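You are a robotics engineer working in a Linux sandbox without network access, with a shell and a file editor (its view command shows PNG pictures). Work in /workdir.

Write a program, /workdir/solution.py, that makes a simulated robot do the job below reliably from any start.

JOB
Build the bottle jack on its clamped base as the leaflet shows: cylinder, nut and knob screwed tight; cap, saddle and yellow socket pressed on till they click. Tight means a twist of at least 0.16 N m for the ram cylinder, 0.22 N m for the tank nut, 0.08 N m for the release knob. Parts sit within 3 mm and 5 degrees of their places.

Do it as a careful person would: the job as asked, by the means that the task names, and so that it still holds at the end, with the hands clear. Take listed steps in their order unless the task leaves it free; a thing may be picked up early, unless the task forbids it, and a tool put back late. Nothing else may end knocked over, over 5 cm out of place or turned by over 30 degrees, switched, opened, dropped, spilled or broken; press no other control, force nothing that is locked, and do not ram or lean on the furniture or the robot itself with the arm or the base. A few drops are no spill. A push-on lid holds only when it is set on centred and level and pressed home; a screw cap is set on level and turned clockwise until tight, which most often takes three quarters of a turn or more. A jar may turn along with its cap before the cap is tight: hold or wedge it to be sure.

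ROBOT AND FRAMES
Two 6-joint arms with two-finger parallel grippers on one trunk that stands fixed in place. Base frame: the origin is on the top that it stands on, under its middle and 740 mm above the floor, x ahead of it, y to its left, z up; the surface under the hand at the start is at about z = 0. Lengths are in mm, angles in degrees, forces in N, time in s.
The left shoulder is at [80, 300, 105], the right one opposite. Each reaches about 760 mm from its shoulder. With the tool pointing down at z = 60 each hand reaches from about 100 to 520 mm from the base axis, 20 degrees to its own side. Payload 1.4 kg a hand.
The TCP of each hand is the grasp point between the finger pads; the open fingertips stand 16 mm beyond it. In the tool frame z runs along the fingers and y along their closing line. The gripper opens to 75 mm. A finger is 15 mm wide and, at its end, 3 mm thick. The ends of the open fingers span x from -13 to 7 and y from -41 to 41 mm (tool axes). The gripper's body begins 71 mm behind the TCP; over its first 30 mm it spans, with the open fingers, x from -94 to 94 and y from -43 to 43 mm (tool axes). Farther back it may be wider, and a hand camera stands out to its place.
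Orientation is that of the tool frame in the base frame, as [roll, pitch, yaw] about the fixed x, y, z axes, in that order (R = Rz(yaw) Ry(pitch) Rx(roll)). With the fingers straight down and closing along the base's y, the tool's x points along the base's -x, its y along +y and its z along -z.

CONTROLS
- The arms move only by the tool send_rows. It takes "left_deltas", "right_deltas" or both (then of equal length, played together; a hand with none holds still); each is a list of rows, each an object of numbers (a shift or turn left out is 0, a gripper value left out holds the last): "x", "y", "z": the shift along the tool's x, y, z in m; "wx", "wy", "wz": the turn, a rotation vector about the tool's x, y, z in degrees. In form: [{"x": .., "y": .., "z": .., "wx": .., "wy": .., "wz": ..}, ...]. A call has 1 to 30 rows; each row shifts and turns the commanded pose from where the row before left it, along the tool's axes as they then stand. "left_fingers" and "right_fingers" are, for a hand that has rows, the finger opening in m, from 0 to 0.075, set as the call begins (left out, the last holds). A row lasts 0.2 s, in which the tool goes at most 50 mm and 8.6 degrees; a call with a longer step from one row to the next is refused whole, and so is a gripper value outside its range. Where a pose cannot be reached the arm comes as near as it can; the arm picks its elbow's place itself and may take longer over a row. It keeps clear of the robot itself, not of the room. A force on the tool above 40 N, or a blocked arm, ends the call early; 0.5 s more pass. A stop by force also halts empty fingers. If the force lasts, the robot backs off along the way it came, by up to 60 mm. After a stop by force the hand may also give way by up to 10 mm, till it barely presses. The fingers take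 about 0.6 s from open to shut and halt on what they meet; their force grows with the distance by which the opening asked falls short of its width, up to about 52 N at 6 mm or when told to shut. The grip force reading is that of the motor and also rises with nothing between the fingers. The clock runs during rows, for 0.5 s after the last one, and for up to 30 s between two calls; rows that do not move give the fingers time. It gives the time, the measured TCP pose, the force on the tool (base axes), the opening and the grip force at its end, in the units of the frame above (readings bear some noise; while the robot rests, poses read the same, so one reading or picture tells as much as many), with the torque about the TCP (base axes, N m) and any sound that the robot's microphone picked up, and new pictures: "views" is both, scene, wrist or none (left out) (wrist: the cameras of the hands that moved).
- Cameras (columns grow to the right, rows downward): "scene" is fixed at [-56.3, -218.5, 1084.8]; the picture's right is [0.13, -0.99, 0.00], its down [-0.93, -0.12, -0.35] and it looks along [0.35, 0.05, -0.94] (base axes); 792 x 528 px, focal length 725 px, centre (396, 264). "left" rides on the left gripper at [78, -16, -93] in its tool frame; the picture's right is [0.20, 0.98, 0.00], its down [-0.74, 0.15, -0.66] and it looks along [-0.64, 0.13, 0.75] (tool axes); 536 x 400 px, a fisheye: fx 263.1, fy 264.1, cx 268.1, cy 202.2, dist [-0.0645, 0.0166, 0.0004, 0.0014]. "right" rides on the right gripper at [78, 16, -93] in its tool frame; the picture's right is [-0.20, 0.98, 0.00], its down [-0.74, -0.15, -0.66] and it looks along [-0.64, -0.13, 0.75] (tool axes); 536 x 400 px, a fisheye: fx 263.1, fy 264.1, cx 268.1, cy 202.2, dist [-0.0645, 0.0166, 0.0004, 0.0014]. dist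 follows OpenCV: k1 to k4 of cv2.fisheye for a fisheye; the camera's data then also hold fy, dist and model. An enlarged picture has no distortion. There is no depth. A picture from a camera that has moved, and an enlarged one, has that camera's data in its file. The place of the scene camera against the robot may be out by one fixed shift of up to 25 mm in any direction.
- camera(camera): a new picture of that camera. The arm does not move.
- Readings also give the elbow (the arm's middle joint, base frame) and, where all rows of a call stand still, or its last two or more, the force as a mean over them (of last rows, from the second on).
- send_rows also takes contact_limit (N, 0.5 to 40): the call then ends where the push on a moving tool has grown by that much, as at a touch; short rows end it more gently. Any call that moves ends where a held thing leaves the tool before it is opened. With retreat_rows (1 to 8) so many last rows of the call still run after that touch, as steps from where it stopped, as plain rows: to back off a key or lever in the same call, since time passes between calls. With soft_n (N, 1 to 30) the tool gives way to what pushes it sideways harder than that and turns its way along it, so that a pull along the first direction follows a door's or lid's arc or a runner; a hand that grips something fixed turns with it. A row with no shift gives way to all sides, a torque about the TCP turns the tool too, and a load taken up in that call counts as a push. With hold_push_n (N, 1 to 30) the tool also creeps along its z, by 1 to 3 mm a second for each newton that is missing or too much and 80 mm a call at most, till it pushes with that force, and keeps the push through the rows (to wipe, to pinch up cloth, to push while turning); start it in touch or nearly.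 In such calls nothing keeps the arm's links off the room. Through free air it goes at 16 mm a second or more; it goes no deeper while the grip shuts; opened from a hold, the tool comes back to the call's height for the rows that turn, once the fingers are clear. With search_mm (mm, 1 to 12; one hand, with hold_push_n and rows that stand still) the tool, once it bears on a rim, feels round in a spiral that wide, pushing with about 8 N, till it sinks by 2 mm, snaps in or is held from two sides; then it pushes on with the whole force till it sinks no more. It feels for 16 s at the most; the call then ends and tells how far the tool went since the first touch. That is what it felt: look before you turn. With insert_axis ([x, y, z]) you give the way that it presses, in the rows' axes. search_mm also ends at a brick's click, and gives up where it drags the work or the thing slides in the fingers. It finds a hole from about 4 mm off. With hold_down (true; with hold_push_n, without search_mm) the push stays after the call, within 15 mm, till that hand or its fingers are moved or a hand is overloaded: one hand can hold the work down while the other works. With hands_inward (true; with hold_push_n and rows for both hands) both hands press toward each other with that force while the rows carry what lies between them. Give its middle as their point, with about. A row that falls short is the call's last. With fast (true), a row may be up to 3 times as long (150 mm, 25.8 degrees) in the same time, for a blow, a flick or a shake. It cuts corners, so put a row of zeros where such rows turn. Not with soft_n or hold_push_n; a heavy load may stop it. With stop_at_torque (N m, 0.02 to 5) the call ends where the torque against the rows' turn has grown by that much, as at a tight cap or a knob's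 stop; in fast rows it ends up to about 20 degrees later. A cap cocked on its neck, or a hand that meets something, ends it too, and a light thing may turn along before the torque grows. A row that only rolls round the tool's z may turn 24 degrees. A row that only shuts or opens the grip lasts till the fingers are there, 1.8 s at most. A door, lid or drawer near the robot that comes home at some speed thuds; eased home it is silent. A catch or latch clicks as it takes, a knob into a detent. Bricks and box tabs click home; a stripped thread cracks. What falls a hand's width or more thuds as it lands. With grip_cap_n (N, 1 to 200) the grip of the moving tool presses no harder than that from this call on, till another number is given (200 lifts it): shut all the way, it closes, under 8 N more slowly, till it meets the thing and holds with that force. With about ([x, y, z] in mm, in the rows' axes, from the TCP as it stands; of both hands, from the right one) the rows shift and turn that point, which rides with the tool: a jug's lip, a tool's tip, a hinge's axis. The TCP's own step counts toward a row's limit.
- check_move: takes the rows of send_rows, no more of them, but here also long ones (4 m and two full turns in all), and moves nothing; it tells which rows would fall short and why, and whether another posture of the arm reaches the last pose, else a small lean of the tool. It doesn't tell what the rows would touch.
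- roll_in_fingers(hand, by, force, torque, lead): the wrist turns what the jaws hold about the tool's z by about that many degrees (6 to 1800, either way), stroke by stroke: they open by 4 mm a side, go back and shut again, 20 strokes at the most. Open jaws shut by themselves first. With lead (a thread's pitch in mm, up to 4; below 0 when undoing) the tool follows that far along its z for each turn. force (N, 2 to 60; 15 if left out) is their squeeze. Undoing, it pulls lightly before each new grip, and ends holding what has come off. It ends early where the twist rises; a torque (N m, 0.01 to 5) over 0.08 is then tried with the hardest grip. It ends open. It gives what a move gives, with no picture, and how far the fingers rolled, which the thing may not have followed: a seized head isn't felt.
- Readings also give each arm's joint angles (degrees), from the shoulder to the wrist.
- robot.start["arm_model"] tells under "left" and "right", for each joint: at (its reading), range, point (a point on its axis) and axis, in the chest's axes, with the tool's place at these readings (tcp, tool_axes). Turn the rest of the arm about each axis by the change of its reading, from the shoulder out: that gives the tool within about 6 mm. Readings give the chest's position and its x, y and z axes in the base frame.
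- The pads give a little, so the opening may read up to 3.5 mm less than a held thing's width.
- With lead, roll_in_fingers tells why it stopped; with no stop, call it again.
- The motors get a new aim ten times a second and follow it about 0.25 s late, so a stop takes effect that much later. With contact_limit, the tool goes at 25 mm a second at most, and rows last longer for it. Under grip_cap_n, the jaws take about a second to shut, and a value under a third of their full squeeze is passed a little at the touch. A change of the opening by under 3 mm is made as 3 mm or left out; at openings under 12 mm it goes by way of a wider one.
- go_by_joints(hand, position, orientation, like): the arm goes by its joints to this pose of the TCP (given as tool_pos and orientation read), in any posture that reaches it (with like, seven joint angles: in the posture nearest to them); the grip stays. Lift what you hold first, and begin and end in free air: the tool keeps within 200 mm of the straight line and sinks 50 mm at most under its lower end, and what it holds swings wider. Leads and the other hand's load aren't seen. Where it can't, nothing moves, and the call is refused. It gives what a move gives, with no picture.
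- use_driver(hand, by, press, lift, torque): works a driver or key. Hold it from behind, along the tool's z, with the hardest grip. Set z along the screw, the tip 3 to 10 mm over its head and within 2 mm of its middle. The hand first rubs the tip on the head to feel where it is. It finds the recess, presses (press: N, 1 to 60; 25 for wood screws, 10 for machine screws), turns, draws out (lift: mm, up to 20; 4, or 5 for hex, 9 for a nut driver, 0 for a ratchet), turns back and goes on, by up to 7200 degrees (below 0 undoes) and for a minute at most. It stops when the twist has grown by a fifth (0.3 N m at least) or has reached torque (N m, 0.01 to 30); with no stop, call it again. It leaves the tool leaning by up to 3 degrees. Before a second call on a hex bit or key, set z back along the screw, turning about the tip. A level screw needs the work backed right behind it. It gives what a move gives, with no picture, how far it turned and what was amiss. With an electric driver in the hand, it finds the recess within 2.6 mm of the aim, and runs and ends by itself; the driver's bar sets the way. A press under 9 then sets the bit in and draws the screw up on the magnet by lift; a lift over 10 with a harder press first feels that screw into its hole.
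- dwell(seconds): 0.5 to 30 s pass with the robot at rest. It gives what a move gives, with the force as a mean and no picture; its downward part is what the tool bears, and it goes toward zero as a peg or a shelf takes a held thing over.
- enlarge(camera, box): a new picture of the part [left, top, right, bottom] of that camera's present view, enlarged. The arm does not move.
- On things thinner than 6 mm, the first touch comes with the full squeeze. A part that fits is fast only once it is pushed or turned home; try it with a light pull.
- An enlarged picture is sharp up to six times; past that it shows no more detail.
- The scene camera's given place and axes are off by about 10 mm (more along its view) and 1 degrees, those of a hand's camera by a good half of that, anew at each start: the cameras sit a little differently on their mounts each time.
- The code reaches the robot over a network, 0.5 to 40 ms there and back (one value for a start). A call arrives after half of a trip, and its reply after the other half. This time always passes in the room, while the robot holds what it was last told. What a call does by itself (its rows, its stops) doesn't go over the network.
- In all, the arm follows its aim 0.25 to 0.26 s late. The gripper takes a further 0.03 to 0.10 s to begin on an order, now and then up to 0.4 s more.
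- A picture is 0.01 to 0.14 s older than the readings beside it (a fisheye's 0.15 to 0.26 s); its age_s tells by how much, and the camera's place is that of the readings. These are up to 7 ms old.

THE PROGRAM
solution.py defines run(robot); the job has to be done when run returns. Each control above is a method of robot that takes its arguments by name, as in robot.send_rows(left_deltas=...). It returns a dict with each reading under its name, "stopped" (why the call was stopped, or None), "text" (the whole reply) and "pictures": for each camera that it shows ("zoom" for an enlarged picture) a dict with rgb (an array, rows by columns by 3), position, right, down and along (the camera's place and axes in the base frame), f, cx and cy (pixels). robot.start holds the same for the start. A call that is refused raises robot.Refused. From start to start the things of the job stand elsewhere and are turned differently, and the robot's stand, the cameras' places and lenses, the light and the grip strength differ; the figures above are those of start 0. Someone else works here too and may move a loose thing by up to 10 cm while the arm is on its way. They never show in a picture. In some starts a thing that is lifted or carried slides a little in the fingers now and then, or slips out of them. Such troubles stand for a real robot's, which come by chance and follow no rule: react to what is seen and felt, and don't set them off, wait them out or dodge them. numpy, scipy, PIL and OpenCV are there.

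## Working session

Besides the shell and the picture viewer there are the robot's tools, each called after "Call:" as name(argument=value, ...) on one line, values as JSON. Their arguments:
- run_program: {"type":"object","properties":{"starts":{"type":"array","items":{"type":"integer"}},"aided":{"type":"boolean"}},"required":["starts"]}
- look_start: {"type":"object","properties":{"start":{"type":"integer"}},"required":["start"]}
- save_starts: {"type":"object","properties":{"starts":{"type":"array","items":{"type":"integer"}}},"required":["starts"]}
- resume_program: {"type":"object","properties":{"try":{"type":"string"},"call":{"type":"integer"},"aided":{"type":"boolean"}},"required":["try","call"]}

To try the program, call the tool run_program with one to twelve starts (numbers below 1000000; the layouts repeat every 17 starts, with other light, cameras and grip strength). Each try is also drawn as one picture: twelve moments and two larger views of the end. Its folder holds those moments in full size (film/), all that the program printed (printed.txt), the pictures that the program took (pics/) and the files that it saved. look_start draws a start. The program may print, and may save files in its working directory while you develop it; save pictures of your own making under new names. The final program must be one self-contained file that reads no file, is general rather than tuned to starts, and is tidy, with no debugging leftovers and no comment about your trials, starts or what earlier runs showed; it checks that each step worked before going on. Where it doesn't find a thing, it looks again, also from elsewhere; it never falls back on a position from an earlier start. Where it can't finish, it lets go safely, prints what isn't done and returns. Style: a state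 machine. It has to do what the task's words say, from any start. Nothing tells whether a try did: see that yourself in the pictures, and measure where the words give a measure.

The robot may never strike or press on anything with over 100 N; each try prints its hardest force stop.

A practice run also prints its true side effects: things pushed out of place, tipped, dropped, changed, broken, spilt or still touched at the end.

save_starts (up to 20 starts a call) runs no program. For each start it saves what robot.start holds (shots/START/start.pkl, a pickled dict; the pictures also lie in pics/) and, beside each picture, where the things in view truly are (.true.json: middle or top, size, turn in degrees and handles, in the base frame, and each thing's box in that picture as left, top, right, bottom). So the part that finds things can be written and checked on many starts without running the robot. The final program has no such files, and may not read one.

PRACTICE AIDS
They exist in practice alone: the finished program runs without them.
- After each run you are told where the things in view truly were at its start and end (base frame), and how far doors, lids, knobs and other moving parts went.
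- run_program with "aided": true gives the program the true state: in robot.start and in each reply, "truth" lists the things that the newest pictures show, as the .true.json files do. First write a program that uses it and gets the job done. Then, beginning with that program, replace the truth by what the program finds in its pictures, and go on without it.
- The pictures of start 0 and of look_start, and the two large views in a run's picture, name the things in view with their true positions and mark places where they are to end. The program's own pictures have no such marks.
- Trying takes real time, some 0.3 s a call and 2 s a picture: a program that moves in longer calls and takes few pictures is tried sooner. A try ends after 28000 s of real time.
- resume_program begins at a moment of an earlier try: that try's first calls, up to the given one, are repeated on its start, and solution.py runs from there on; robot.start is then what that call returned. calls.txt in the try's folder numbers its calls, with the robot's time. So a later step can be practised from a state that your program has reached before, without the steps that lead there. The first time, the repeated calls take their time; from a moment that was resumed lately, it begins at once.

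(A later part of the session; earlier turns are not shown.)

View /workdir/w/t.png

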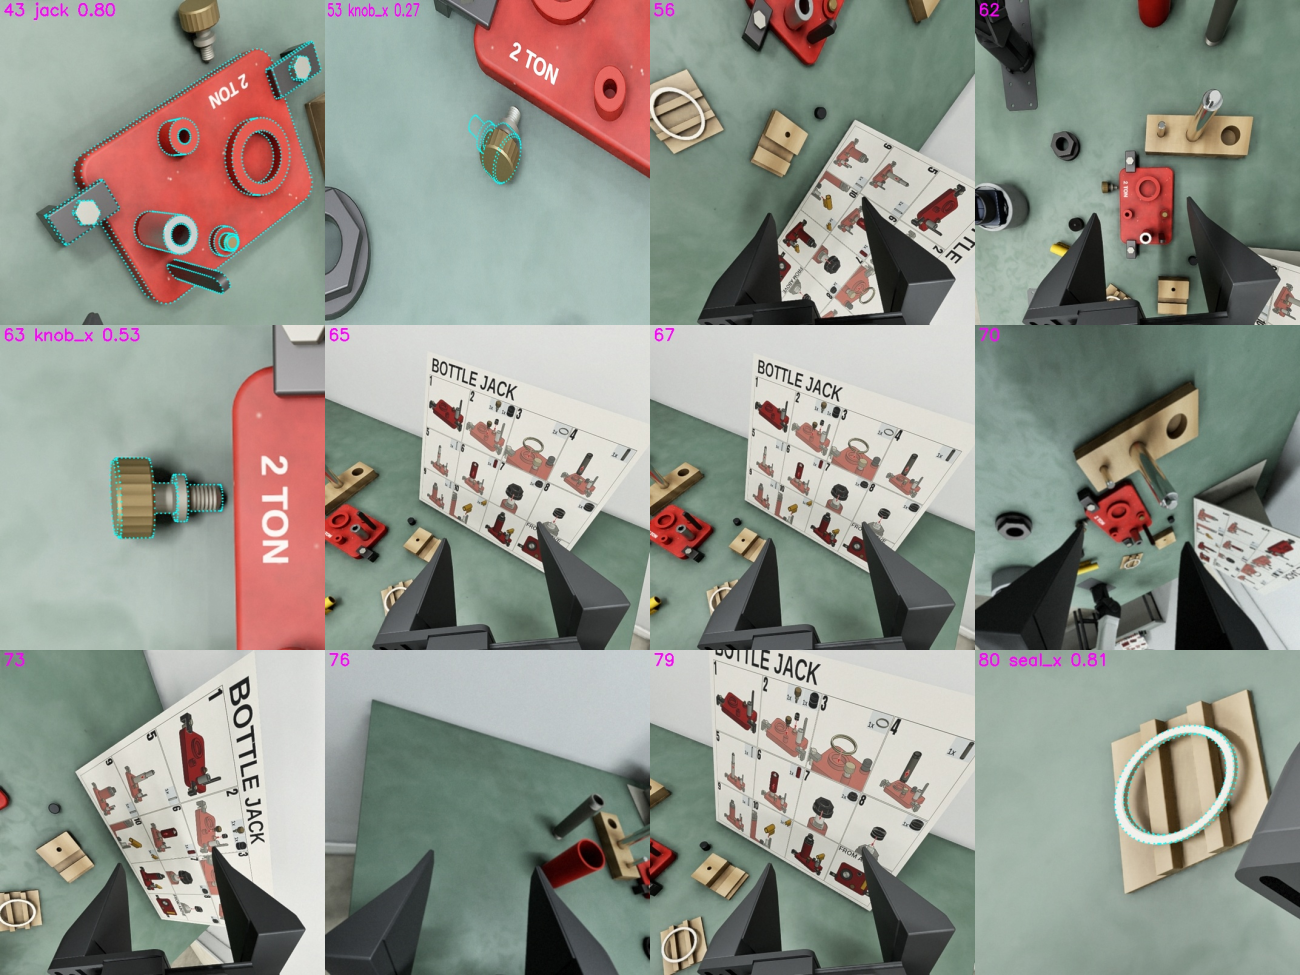

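```bash
cd /workdir; wc -l src/*.py w/*.py; cat src/a_geom.py src/b_shape.py
```

```text
    95 src/a_geom.py
   175 src/b_shape.py
   256 src/c_pic.py
    85 src/d_kin.py
    95 src/e_models.py
   149 src/f_rig.py
   308 src/g_arm.py
   265 src/h_cell.py
   237 src/h_find.py
   182 src/i_plan.py
   184 src/k_work.py
    11 w/a1.py
    60 w/a2.py
    15 w/a3.py
    12 w/a4.py
    14 w/a5.py
    18 w/a6.py
    24 w/a7.py
    52 w/armfit.py
    18 w/base0.py
    16 w/basefit.py
    10 w/basefit2.py
    29 w/basefit3.py
    22 w/basem.py
     1 w/cfg.py
    53 w/dev.py
    35 w/dims.py
    37 w/exp1.py
    33 w/exp2.py
    31 w/exp3.py
    48 w/exp4.py
    16 w/exp5.py
    25 w/exp6.py
    31 w/exp_util.py
    27 w/fake.py
    17 w/fing0.py
    22 w/fing1.py
    18 w/fing2.py
    18 w/kin0.py
    12 w/lay.py
     6 w/ld.py
    29 w/lib.py
    12 w/mont.py
     7 w/ov.py
     9 w/tab.py
  2819 total
import collections
import dataclasses
import functools
import itertools
import math
import re

import cv2
import numpy as np
from scipy.spatial import ConvexHull
from scipy.spatial.distance import cdist
from scipy.spatial.transform import Rotation

EX, EY, EZ = np.eye(3)
HANDS = ("left", "right")


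# ---------------------------------------------------------------------------
# Poses (4 x 4 matrices, mm) and twists (shift in mm, then turn in degrees)
# ---------------------------------------------------------------------------

def unit(v):
    v = np.asarray(v, float)
    return v / np.maximum(np.linalg.norm(v, axis=-1, keepdims=True), 1e-12)


def norm(v):
    return float(np.linalg.norm(v))


def rot(vector_deg):
    return cv2.Rodrigues(np.radians(np.asarray(vector_deg, float)))[0]


def rotvec(R):
    return Rotation.from_matrix(R[:3, :3]).as_rotvec(degrees=True)


def pose(p=(0, 0, 0), R=None):
    T = np.eye(4)
    T[:3, 3] = p
    if R is not None:
        T[:3, :3] = R
    return T


def spin(degrees):
    return pose(R=rot(EZ * degrees))


def inv(T):
    return pose(-T[:3, :3].T @ T[:3, 3], T[:3, :3].T)


def apply(T, X):
    return np.asarray(X, float) @ T[:3, :3].T + T[:3, 3]


def shifted(T, d):
    return pose(T[:3, 3] + d, T[:3, :3])


def twisted(T, twist):
    """T shifted, and turned about its own origin, along the parent's axes."""
    return pose(T[:3, 3] + twist[:3], rot(twist[3:]) @ T[:3, :3])


def twist_between(A, B):
    return np.r_[B[:3, 3] - A[:3, 3], rotvec(B[:3, :3] @ A[:3, :3].T)]


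def angle_between(a, b):
    return math.degrees(math.acos(float(np.clip(unit(a) @ unit(b), -1, 1))))


def swing(a, b):
    """The shortest turn that takes direction a to direction b."""
    axis = np.cross(a, b)
    if norm(axis) < 1e-9:
        axis = np.cross(a, EX if abs(a[0]) < 0.9 else EY)
    return rot(unit(axis) * angle_between(a, b))


def heading(v):
    return math.degrees(math.atan2(v[1], v[0]))


def wrap(degrees):
    return (degrees + 180.0) % 360.0 - 180.0


def skew(v):
    return np.array([[0, -v[2], v[1]], [v[2], 0, -v[0]], [-v[1], v[0], 0.0]])


# ---------------------------------------------------------------------------
# Solids: a distance field (for sight lines and clearance) and their edges
# ---------------------------------------------------------------------------

def edge_rows(points, tangents, roundness=0.0):
    """Edge samples: point, tangent, and the radius of the surface around it."""
    points = np.atleast_2d(points)
    rows = np.zeros((len(points), 7))
    rows[:, :3], rows[:, 3:6], rows[:, 6] = points, tangents, roundness
    return np.vstack([rows, rows * [1, 1, 1, 1, 1, 1, -1]]) if roundness else rows


def line_edges(a, b, roundness=0.0, step=2.5):
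    a, b = np.asarray(a, float), np.asarray(b, float)
    n = max(1, int(round(norm(b - a) / step)))
    return edge_rows(a + np.outer((np.arange(n) + 0.5) / n, b - a), unit(b - a), roundness)


def circle_edges(r, z, at=(0, 0), start=0.0, sweep=360.0, roundness=0.0):
    n = max(3, int((20 + 1.6 * round(r)) * sweep / 360))
    a = np.radians(start + sweep * (np.arange(n) + 0.5) / n)
    c, s = np.cos(a), np.sin(a)
    return edge_rows(np.c_[at[0] + r * c, at[1] + r * s, np.full(n, z)], np.c_[-s, c, 0 * c], roundness)


class Round:
    """An upright cylinder, cone or tube."""

    def __init__(self, z0, z1, r, top=None, bore=0.0, at=(0, 0), frame=None):
        self.z0, self.z1, self.r0, self.r1 = z0, z1, r, r if top is None else top
        self.bore, self.at, self.frame = bore, at, frame

    def distance(self, X):
        r = np.hypot(X[..., 0] - self.at[0], X[..., 1] - self.at[1])
        z = X[..., 2]
        side = r - self.r0
        if self.r1 != self.r0:
            side = side - (self.r1 - self.r0) * np.clip((z - self.z0) / (self.z1 - self.z0), 0, 1)
        if self.bore:
            side = np.maximum(side, self.bore - r)
        return extruded(side, z, self.z0, self.z1)

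    def blocks(self, X, D, margin):
        t0, t1 = between_heights(X, D, self.z0 - margin, self.z1 + margin)
        P, D = X[:, :2] - self.at, D[:, :2]
        nearest = np.clip(-(P * D).sum(1) / ((D * D).sum(1) + 1e-9), t0, t1)
        hit = (t0 < t1) & (np.hypot(*(P + nearest[:, None] * D).T) < min(self.r0, self.r1) + margin)
        return hit & leaves_bore(P, D, t0, t1, self.bore - margin) if self.bore else hit

    def edges(self):
        rows = [circle_edges(self.r0, self.z0, self.at), circle_edges(self.r1, self.z1, self.at)]
        if self.bore:
            rows += [circle_edges(self.bore, z, self.at) for z in (self.z0, self.z1)]
        if self.r0 == self.r1:
            step = 2.5 if self.z1 - self.z0 > 30 else 1.2
            rows.append(line_edges((*self.at, self.z0), (*self.at, self.z1), self.r0, step))
        return np.vstack(rows)


class Hull:
    """A convex solid on these corners, with edges between the listed pairs, and perhaps a bore along z."""

    def __init__(self, corners, lines=(), bore=0.0, frame=None):
        self.corners, self.lines, self.bore, self.frame = np.array(corners, float), lines, bore, frame
        planes = np.unique(np.round(ConvexHull(self.corners).equations, 5), axis=0)
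        self.normals, self.offsets = planes[:, :3].T, -planes[:, 3]

    def distance(self, X):
        d = (X @ self.normals - self.offsets).max(-1)
        return np.maximum(d, self.bore - np.hypot(X[..., 0], X[..., 1])) if self.bore else d

    def blocks(self, X, D, margin):
        rate = D @ self.normals + 1e-12
        t = (self.offsets + margin - X @ self.normals) / rate
        t0, t1 = np.where(rate < 0, t, 0).max(1).clip(0, 2), np.where(rate > 0, t, 1).min(1).clip(-1, 1)
        return (t0 < t1) & leaves_bore(X[:, :2], D[:, :2], t0, t1, self.bore - margin) if self.bore else t0 < t1

    def edges(self):
        rows = [line_edges(self.corners[a], self.corners[b]) for a, b in self.lines]
        if self.bore:
            rows.append(circle_edges(self.bore, self.corners[:, 2].max()))
        return np.vstack(rows + [np.zeros((0, 7))])


def prism(outline, z0, z1, smooth=False, **more):
    n = len(outline)
    lines = [(k + level, (k + 1) % n + level) for k in range(n) for level in (0, n)]
    lines += [] if smooth else [(k, k + n) for k in range(n)]
    return Hull([(*xy, z) for z in (z0, z1) for xy in outline], lines, **more)


def box(x0, x1, y0, y1, z0, z1, **more):
    return prism([(x0, y0), (x1, y0), (x1, y1), (x0, y1)], z0, z1, **more)


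def rounded(x0, x1, y0, y1, r):
    """The outline of a rectangle with rounded corners."""
    centres = ((x1 - r, y1 - r), (x0 + r, y1 - r), (x0 + r, y0 + r), (x1 - r, y0 + r))
    return [(x + r * math.cos(a), y + r * math.sin(a)) for k, (x, y) in enumerate(centres)
            for a in np.linspace(k, k + 1, 7 if r > 8 else 4) * math.pi / 2]


def extruded(side, z, z0, z1):
    ends = np.maximum(z0 - z, z - z1)
    return np.hypot(np.maximum(side, 0), np.maximum(ends, 0)) + np.minimum(np.maximum(side, ends), 0)


def between_heights(X, D, z0, z1):
    """The stretch of each line from X to X + D that lies between two heights."""
    rate = D[:, 2] + 1e-12
    a, b = (z0 - X[:, 2]) / rate, (z1 - X[:, 2]) / rate
    return np.maximum(np.minimum(a, b), 0), np.minimum(np.maximum(a, b), 1)


def leaves_bore(P, D, t0, t1, bore):
    return np.maximum(np.hypot(*(P + t0[:, None] * D).T), np.hypot(*(P + t1[:, None] * D).T)) > bore


def hexagon(across_flats, at=(0, 0), start=0.0):
    a = np.radians(start + 60 * np.arange(6))
    return np.c_[np.cos(a), np.sin(a)] * across_flats / math.sqrt(3) + at


class Shape:
    """A rigid thing made of solids, of which the first `plain` do not have the thing's colour."""

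    def __init__(self, *solids, plain=0):
        self.solids = [(s, None if s.frame is None else inv(s.frame)) for s in solids]
        self.plain, self.last_view = plain, None
        rows = []
        for solid in solids:
            e = solid.edges()
            if solid.frame is not None:
                e[:, :3], e[:, 3:6] = apply(solid.frame, e[:, :3]), e[:, 3:6] @ solid.frame[:3, :3].T
            rows.append(e)
        self.rows = np.vstack(rows)
        reach = np.abs(self.rows[:, 6:]) * np.sqrt(np.maximum(1 - self.rows[:, 3:6] ** 2, 0))
        points = np.vstack([self.rows[:, :3] - reach, self.rows[:, :3] + reach]
                           + [s.corners for s in solids if isinstance(s, Hull) and s.frame is None])
        self.low, self.high = points.min(0), points.max(0)
        self.middle, self.radius = (self.low + self.high) / 2, norm(self.high - self.low) / 2
        self.corners = np.array([[(self.low, self.high)[k >> i & 1][i] for i in range(3)] for k in range(8)])

    def distance(self, X, within=1.0):
        """Signed distance of points in the shape's frame; exact up to `within`."""
        d = np.maximum(self.low - X, X - self.high).max(-1)
        near = d < within
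        if near.any():
            Y = X[near]
            d[near] = np.min([s.distance(Y if back is None else apply(back, Y)) for s, back in self.solids], 0)
        return d

    def hides(self, X, eye, margin=-0.12, first=0):
        """Which of these points the shape covers from the eye."""
        hit, D = np.zeros(len(X), bool), eye - X
        for solid, back in self.solids[first:]:
            hit |= solid.blocks(*((X, D) if back is None else (apply(back, X), D @ back[:3, :3].T)), margin)
        return hit

    def outline(self, eye):
        """Points and tangents of all edges, as they appear from the eye."""
        X, T, r = self.rows[:, :3], self.rows[:, 3:6], self.rows[:, 6:]
        to_eye = eye - X
        to_eye -= T * (to_eye * T).sum(1, keepdims=True)
        far = np.maximum(np.linalg.norm(to_eye, axis=1, keepdims=True), np.abs(r) + 1e-6)
        s = np.abs(r) / far
        return X + (r * np.sqrt(1 - s * s) * np.cross(T, to_eye) + np.abs(r) * s * to_eye) / far, T

    def visible_edges(self, eye):
        X, T = self.outline(eye)
        if self.last_view is None or norm(eye - self.last_view[0]) > 0.015 * norm(eye - self.middle):
            self.last_view = eye, ~self.hides(X, eye) & (self.distance(X) > -0.12)
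        return X[self.last_view[1]], T[self.last_view[1]]
```

```bash
cd /workdir; cat src/c_pic.py
```

```text
# ---------------------------------------------------------------------------
# Pictures, and fitting a shape's edges to them
# ---------------------------------------------------------------------------

CELLS = 12      # silhouette cells to a shape's radius
FAR = 4000.0
UNSEEN = np.float32(0.4)


def ramp(x, low, high):
    return np.clip((x - low) / (high - low), 0, 1)


class Picture:
    """An undistorted picture; points are given in its camera's frame."""

    def __init__(self, data, sharpest=math.inf):
        scale = max(0.5, min(1.0, math.ceil(8 * min(sharpest / data["f"], 1)) / 8))
        self.rgb = cv2.resize(np.ascontiguousarray(data["rgb"]), None, fx=scale, fy=scale, interpolation=cv2.INTER_AREA)
        self.f, self.centre = scale * data["f"], scale * np.array([data["cx"], data["cy"]]) - 0.5
        self.size = np.array(self.rgb.shape[1::-1])
        self.told = camera_pose(data)
        self.tone = cv2.GaussianBlur(np.sqrt(self.rgb.astype(np.float32) + 12) * 20, (0, 0), 0.8)
        self.maps = {}
        self.grain = max(0.25, float(np.median(np.linalg.norm(np.diff(self.tone[::4], axis=1), axis=2))))

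    def project(self, X):
        return self.centre + self.f * X[..., :2] / np.maximum(X[..., 2:], 1.0)

    def ray(self, uv):
        xy = (np.asarray(uv, float) - self.centre) / self.f
        return unit(np.concatenate([xy, np.ones_like(xy[..., :1])], -1))

    def contains(self, uv, border=3):
        return ((uv >= border) & (uv <= self.size - 1 - border)).all(-1)

    def colours(self):
        """How far each pixel shows each colour, from 0 to 1. Green is the table."""
        smooth = cv2.GaussianBlur(self.rgb.astype(np.float32), (0, 0), 0.8)
        (r, g, b), light = np.log(smooth + 6).transpose(2, 0, 1), smooth.mean(2)
        green = ramp(2 * g - r - b, 0.07, 0.15) * ramp(g - r, -0.02, 0.04) * ramp(light, 25, 45)
        light /= np.median(light[green > 0.8]) if (green > 0.8).mean() > 0.1 else 110
        red, plain = ramp(r - g, 0.5, 0.75), ramp(r - b, 0.6, 0.4)
        return {"green": green, "any": 1 - green, "red": red, "yellow": ramp(g - b, 0.65, 0.95) * (1 - red),
                "tan": ramp(r - g, 0.04, 0.12) * ramp(r - b, 0.22, 0.36) * ramp(g - b, 1.3, 1.0) * (1 - red),
                "black": plain * np.maximum((1 - green) * ramp(light, 1.4, 1.15), ramp(light, 0.5, 0.35)),
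                "steel": plain * np.maximum(1 - green, ramp(light, 0.8, 0.6)),
                "white": ramp(r - b, 0.36, 0.22) * ramp(light, 1.2, 1.45)}

    def edge_normals(self, X, T):
        along = unit(self.project(X + 0.1 * T) - self.project(X))
        return np.c_[-along[:, 1], along[:, 0]]

    def edge_profiles(self, uv, normals, reach):
        """How clearly an edge runs across each normal, from -reach to reach pixels (0 to 1), and its slope."""
        steps = np.arange(-reach - 1, reach + 2)
        along = np.c_[normals[:, 1], -normals[:, 0]]
        lines = []
        for side in (-2.0, 0.0, 2.0):
            at = (uv[:, None] + steps[:, None] * normals[:, None] + side * along[:, None]).astype(np.float32)
            lines.append(cv2.remap(self.tone, at, None, cv2.INTER_LINEAR, borderMode=cv2.BORDER_REPLICATE))
        mean = sum(lines) / 3
        across = np.linalg.norm(mean[:, 2:] - mean[:, :-2], axis=2) / 2
        lengthwise = np.linalg.norm(lines[2] - lines[0], axis=2)[:, 1:-1] / 4
        return across ** 2 / (across ** 2 + 6 * lengthwise ** 2 + (1.6 * self.grain) ** 2), across

    def nearest_edges(self, uv, normals, spread):
        """Offset along each normal to the likeliest edge, and how clear that edge is."""
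        reach = int(2.5 * spread + 2)
        clear, slope = self.edge_profiles(uv, normals, reach)
        steps = np.arange(-reach + 1, reach)
        before, here, after = slope[:, :-2], slope[:, 1:-1], slope[:, 2:]
        worth = clear[:, 1:-1] * here ** 0.5 * np.exp(-0.5 * (steps / (spread + 0.7)) ** 2)
        worth *= (here >= before) & (here > after)
        i, k = np.arange(len(uv)), worth.argmax(1)
        bend = np.minimum(before[i, k] - 2 * here[i, k] + after[i, k], -1e-6)
        offset = steps[k] + np.clip(0.5 * (before[i, k] - after[i, k]) / bend, -0.5, 0.5)
        return offset, np.where(worth[i, k] > 0, clear[i, k + 1], 0.0)

    def direction_maps(self, shrink):
        """For each of twelve directions, a small map of how clearly an edge faces that way."""
        if shrink not in self.maps:
            w, h = self.size // shrink
            small = cv2.resize(self.tone[:h * shrink, :w * shrink], (w, h), interpolation=cv2.INTER_AREA)
            gx, gy = (cv2.Sobel(small, -1, *d, scale=0.125) for d in ((1, 0), (0, 1)))
            xx, xy, yy = (gx * gx).sum(2), (gx * gy).sum(2), (gy * gy).sum(2)
            energy = xx + yy + 2.5 ** 2 + self.grain ** 2
            maps = []
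            for a in np.arange(12) * math.pi / 6:
                facing = np.maximum((xx - yy) * math.cos(a) + 2 * xy * math.sin(a), 0) / energy
                m = (facing * facing / np.maximum((xx + yy) / energy, 1e-3)).astype(np.float32)
                maps.append(cv2.GaussianBlur(m, (0, 0), 0.7))
            busy = cv2.GaussianBlur(sum(maps) / 12, (0, 0), 2.5)
            self.maps[shrink] = np.array(maps) - 0.7 * busy
        return self.maps[shrink]

    def shift_scores(self, uv, normals, shrink, reach):
        """Mean edge support of these samples for every shift within reach (in shrunk pixels)."""
        maps = np.pad(self.direction_maps(shrink), ((0, 0), (2 * reach + 1,) * 2, (2 * reach + 1,) * 2))
        cells = np.round((uv + 0.5) / shrink - 0.5).astype(int) + reach + 1
        facing = np.round(np.arctan2(normals[:, 1], normals[:, 0]) * 12 / math.pi).astype(int) % 12
        n = 2 * reach + 1
        total = np.zeros((n, n), np.float32)
        for (u, v), k in zip(cells, facing):
            if 0 <= u <= maps.shape[2] - n and 0 <= v <= maps.shape[1] - n:
                total += maps[k, v:v + n, u:u + n]
        return total / max(len(uv), 1)


def camera_pose(data):
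    U, _, V = np.linalg.svd(np.column_stack([data["right"], data["down"], data["along"]]))
    return pose(data["position"], U @ V)


class Fit:
    """A shape's pose in a picture's camera frame, refined on the picture's edges.

    `guess` and `cov` are the prior. `hidden(X)` tells which points other things cover, and
    `alike(X)` which of them things of the same colour cover. `score` tells how well the edges
    agree, `fill` how well the colour fills the outline, and `share` how much is in view.
    """

    def __init__(self, picture, shape, guess, cov, hidden=None, colour=None, alike=None):
        self.picture, self.shape, self.guess = picture, shape, guess
        self.hidden, self.colour, self.alike = hidden, colour, alike
        self.prior = np.linalg.inv(cov)
        self.T, self.info, self.pull = guess, np.zeros((6, 6)), np.zeros(6)
        self.score, self.fill, self.share = 0.0, 0.0, 0.0
        self.middle = apply(guess, shape.middle)
        self.extent = picture.f * shape.radius / max(self.middle[2], 30)
        J = self.jacobian(np.array([self.middle] * 2), np.eye(2), guess)
        self.scatter = J @ cov @ J.T + 0.01 * np.eye(2)
        self.gain = cov @ J.T @ np.linalg.inv(self.scatter)

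    def samples(self, T, covered=True):
        X, tangents = self.shape.visible_edges(inv(T)[:3, 3])
        X, tangents = apply(T, X), tangents @ T[:3, :3].T
        keep = (X[:, 2] > 15) & (np.abs((unit(X) * tangents).sum(1)) < 0.985)
        if covered:
            keep &= self.picture.contains(self.picture.project(X))
            if self.hidden and keep.any():
                keep[keep] = ~self.hidden(X[keep])
            self.share = float(keep.mean()) if len(keep) else 0.0
        return X[keep], self.picture.edge_normals(X[keep], tangents[keep])

    def jacobian(self, X, normals, T):
        g = np.c_[normals, -(normals * X[:, :2]).sum(1) / X[:, 2]] * (self.picture.f / X[:, 2:])
        return np.c_[g, np.radians(np.cross(X - T[:3, 3], g))]

    def solve(self, J, offsets, weights, T):
        info = (J.T * weights) @ J
        pull = (J.T * weights) @ offsets
        return np.linalg.solve(info + self.prior, pull - self.prior @ twist_between(self.guess, T)), info, pull

    def refine(self, spreads=(4, 2.5, 1.5, 1, 0.8)):
        for spread in spreads:
            X, normals = self.samples(self.T)
            if len(X) < 12:
                self.score = 0.0
                return self
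            offsets, clear = self.picture.nearest_edges(self.picture.project(X), normals, spread)
            J, left = self.jacobian(X, normals, self.T), offsets
            trust = 1 / (0.6 ** 2 + 0.07 ** 2 * len(X))
            for width in (1.5, 0.9, 0.6, 0.45):
                agree = clear / (1 + (left / (width * spread + 0.5)) ** 2) ** 2
                step, self.info, pull = self.solve(J, offsets, agree * trust, self.T)
                left = offsets - J @ step
            self.T, self.pull = twisted(self.T, step), pull - self.info @ step
            self.score = float(np.mean(clear * np.exp(-0.5 * (left / 1.3) ** 2)))
        return self

    def shifts(self, step, limit):
        """The grid of pixel shifts that the prior allows, and how unlikely each is."""
        cov = self.scatter + step ** 2 * np.eye(2)
        reach = int(min(3.2 * math.sqrt(cov.diagonal().max()) / step, limit))
        shifts = step * np.stack(np.meshgrid(*[np.arange(-reach, reach + 1)] * 2), -1)
        return shifts, 0.008 * ((shifts @ np.linalg.inv(cov)) * shifts).sum(-1)

    def edge_starts(self, variants, count, shrink):
        """The likeliest poses, found by sliding the edges of each variant over the picture."""
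        (shifts, unlikely), found = self.shifts(shrink, 260 / shrink), []
        for T in variants:
            X, normals = self.samples(T, covered=len(shifts) < 30)
            if len(X) < 12:
                continue
            X, normals = X[::len(X) // 250 + 1], normals[::len(X) // 250 + 1]
            scores = self.picture.shift_scores(self.picture.project(X), normals, shrink, len(shifts) // 2) - unlikely
            peaks = np.argwhere(scores >= cv2.dilate(scores, np.ones((5, 5))))
            for v, u in peaks[np.argsort(-scores[tuple(peaks.T)])[:count]]:
                found.append((scores[v, u], twisted(T, self.gain @ shifts[v, u])))
        found.sort(key=lambda f: -f[0])
        return [T for score, T in found[:count] if score > 0.75 * found[0][0]]

    def window(self):
        """A coarse grid of sight lines around the guess, and how far each shows the thing's colour."""
        picture, step = self.picture, self.extent / CELLS
        half = len(self.shifts(step, 3 * CELLS)[0]) // 2 + 18
        uv = picture.project(self.middle) + step * np.stack(np.meshgrid(*[np.arange(-half, half + 1)] * 2), -1)
        colour = cv2.blur(picture.colours[self.colour], (int(step / 2) | 1,) * 2)
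        colour, rays = cv2.remap(colour, uv.astype(np.float32), None, cv2.INTER_LINEAR), picture.ray(uv)
        flat = rays.reshape(-1, 3)
        unseen = (self.hidden(flat * norm(self.middle)) | self.alike(flat * FAR)).reshape(colour.shape)
        return rays, np.where(unseen | ~picture.contains(uv, 0), UNSEEN, colour)

    def in_sight(self):
        """The share of the silhouette and its fringe whose colour can be judged."""
        return float((np.abs(self.stencil(self.T, self.window[0])) * (self.window[1] != UNSEEN)).sum() / 2)

    def stencil(self, T, rays):
        """Weights that average over the shape's silhouette, less the average over its fringe."""
        X, eye = apply(inv(T), FAR * rays.reshape(-1, 3)), inv(T)[:3, 3]
        inside = self.shape.hides(X, eye, 0, self.shape.plain).reshape(rays.shape[:2]).astype(np.float32)
        whole = self.shape.hides(X, eye, 0).reshape(inside.shape) if self.shape.plain else inside > 0
        fringe = cv2.dilate(inside, cv2.getStructuringElement(cv2.MORPH_ELLIPSE, (5, 5))) * ~whole
        return inside / max(inside.sum(), 1) - fringe / max(fringe.sum(), 1)

    def colour_starts(self, variants):
        """For each variant, how well and where its silhouette fits the colour best; the best first."""
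        (rays, colour), found = self.window, []
        shifts, unlikely = self.shifts(self.extent / CELLS, 3 * CELLS)
        reach = len(shifts) // 2
        for T in variants:
            scores = cv2.matchTemplate(colour, self.stencil(T, rays[reach:-reach, reach:-reach]), cv2.TM_CCORR) - unlikely
            found.append((float(scores.max()), twisted(T, self.gain @ shifts.reshape(-1, 2)[scores.argmax()])))
        return sorted(found, key=lambda f: -f[0])

    def merit(self):
        if self.colour:
            self.fill = float((self.stencil(self.T, self.window[0]) * self.window[1]).sum())
        off = twist_between(self.guess, self.T)
        return self.score * min(1.0, 0.6 + self.share) + 0.6 * self.fill - 0.003 * off @ self.prior @ off

    def search(self, variants=None, count=3):
        """The best of the fits from several starts."""
        variants, shrink, fits = variants or [self.guess], int(np.clip(self.extent / 35, 1, 5)), []
        starts = self.edge_starts(variants, count, shrink)
        if self.colour:
            starts += [T for score, T in self.colour_starts(variants)[:1] if score > 0.4]
        for self.T in starts:
            self.refine([2.0 * shrink, 1.3 * shrink, 0.8 * shrink + 0.5, 0.4 * shrink + 0.6])
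            fits.append((self.merit(), self.T))
        if fits:
            self.T = max(fits, key=lambda fit: fit[0])[1]
            self.refine((1.5, 1, 0.8)).merit()
        return self

    def good(self):
        return self.share > 0.15 and self.score > (0.3 if self.fill > 0.7 else 0.42)


def spreads(*sigmas):
    return np.diag(np.square(np.array(sigmas, float)))
```

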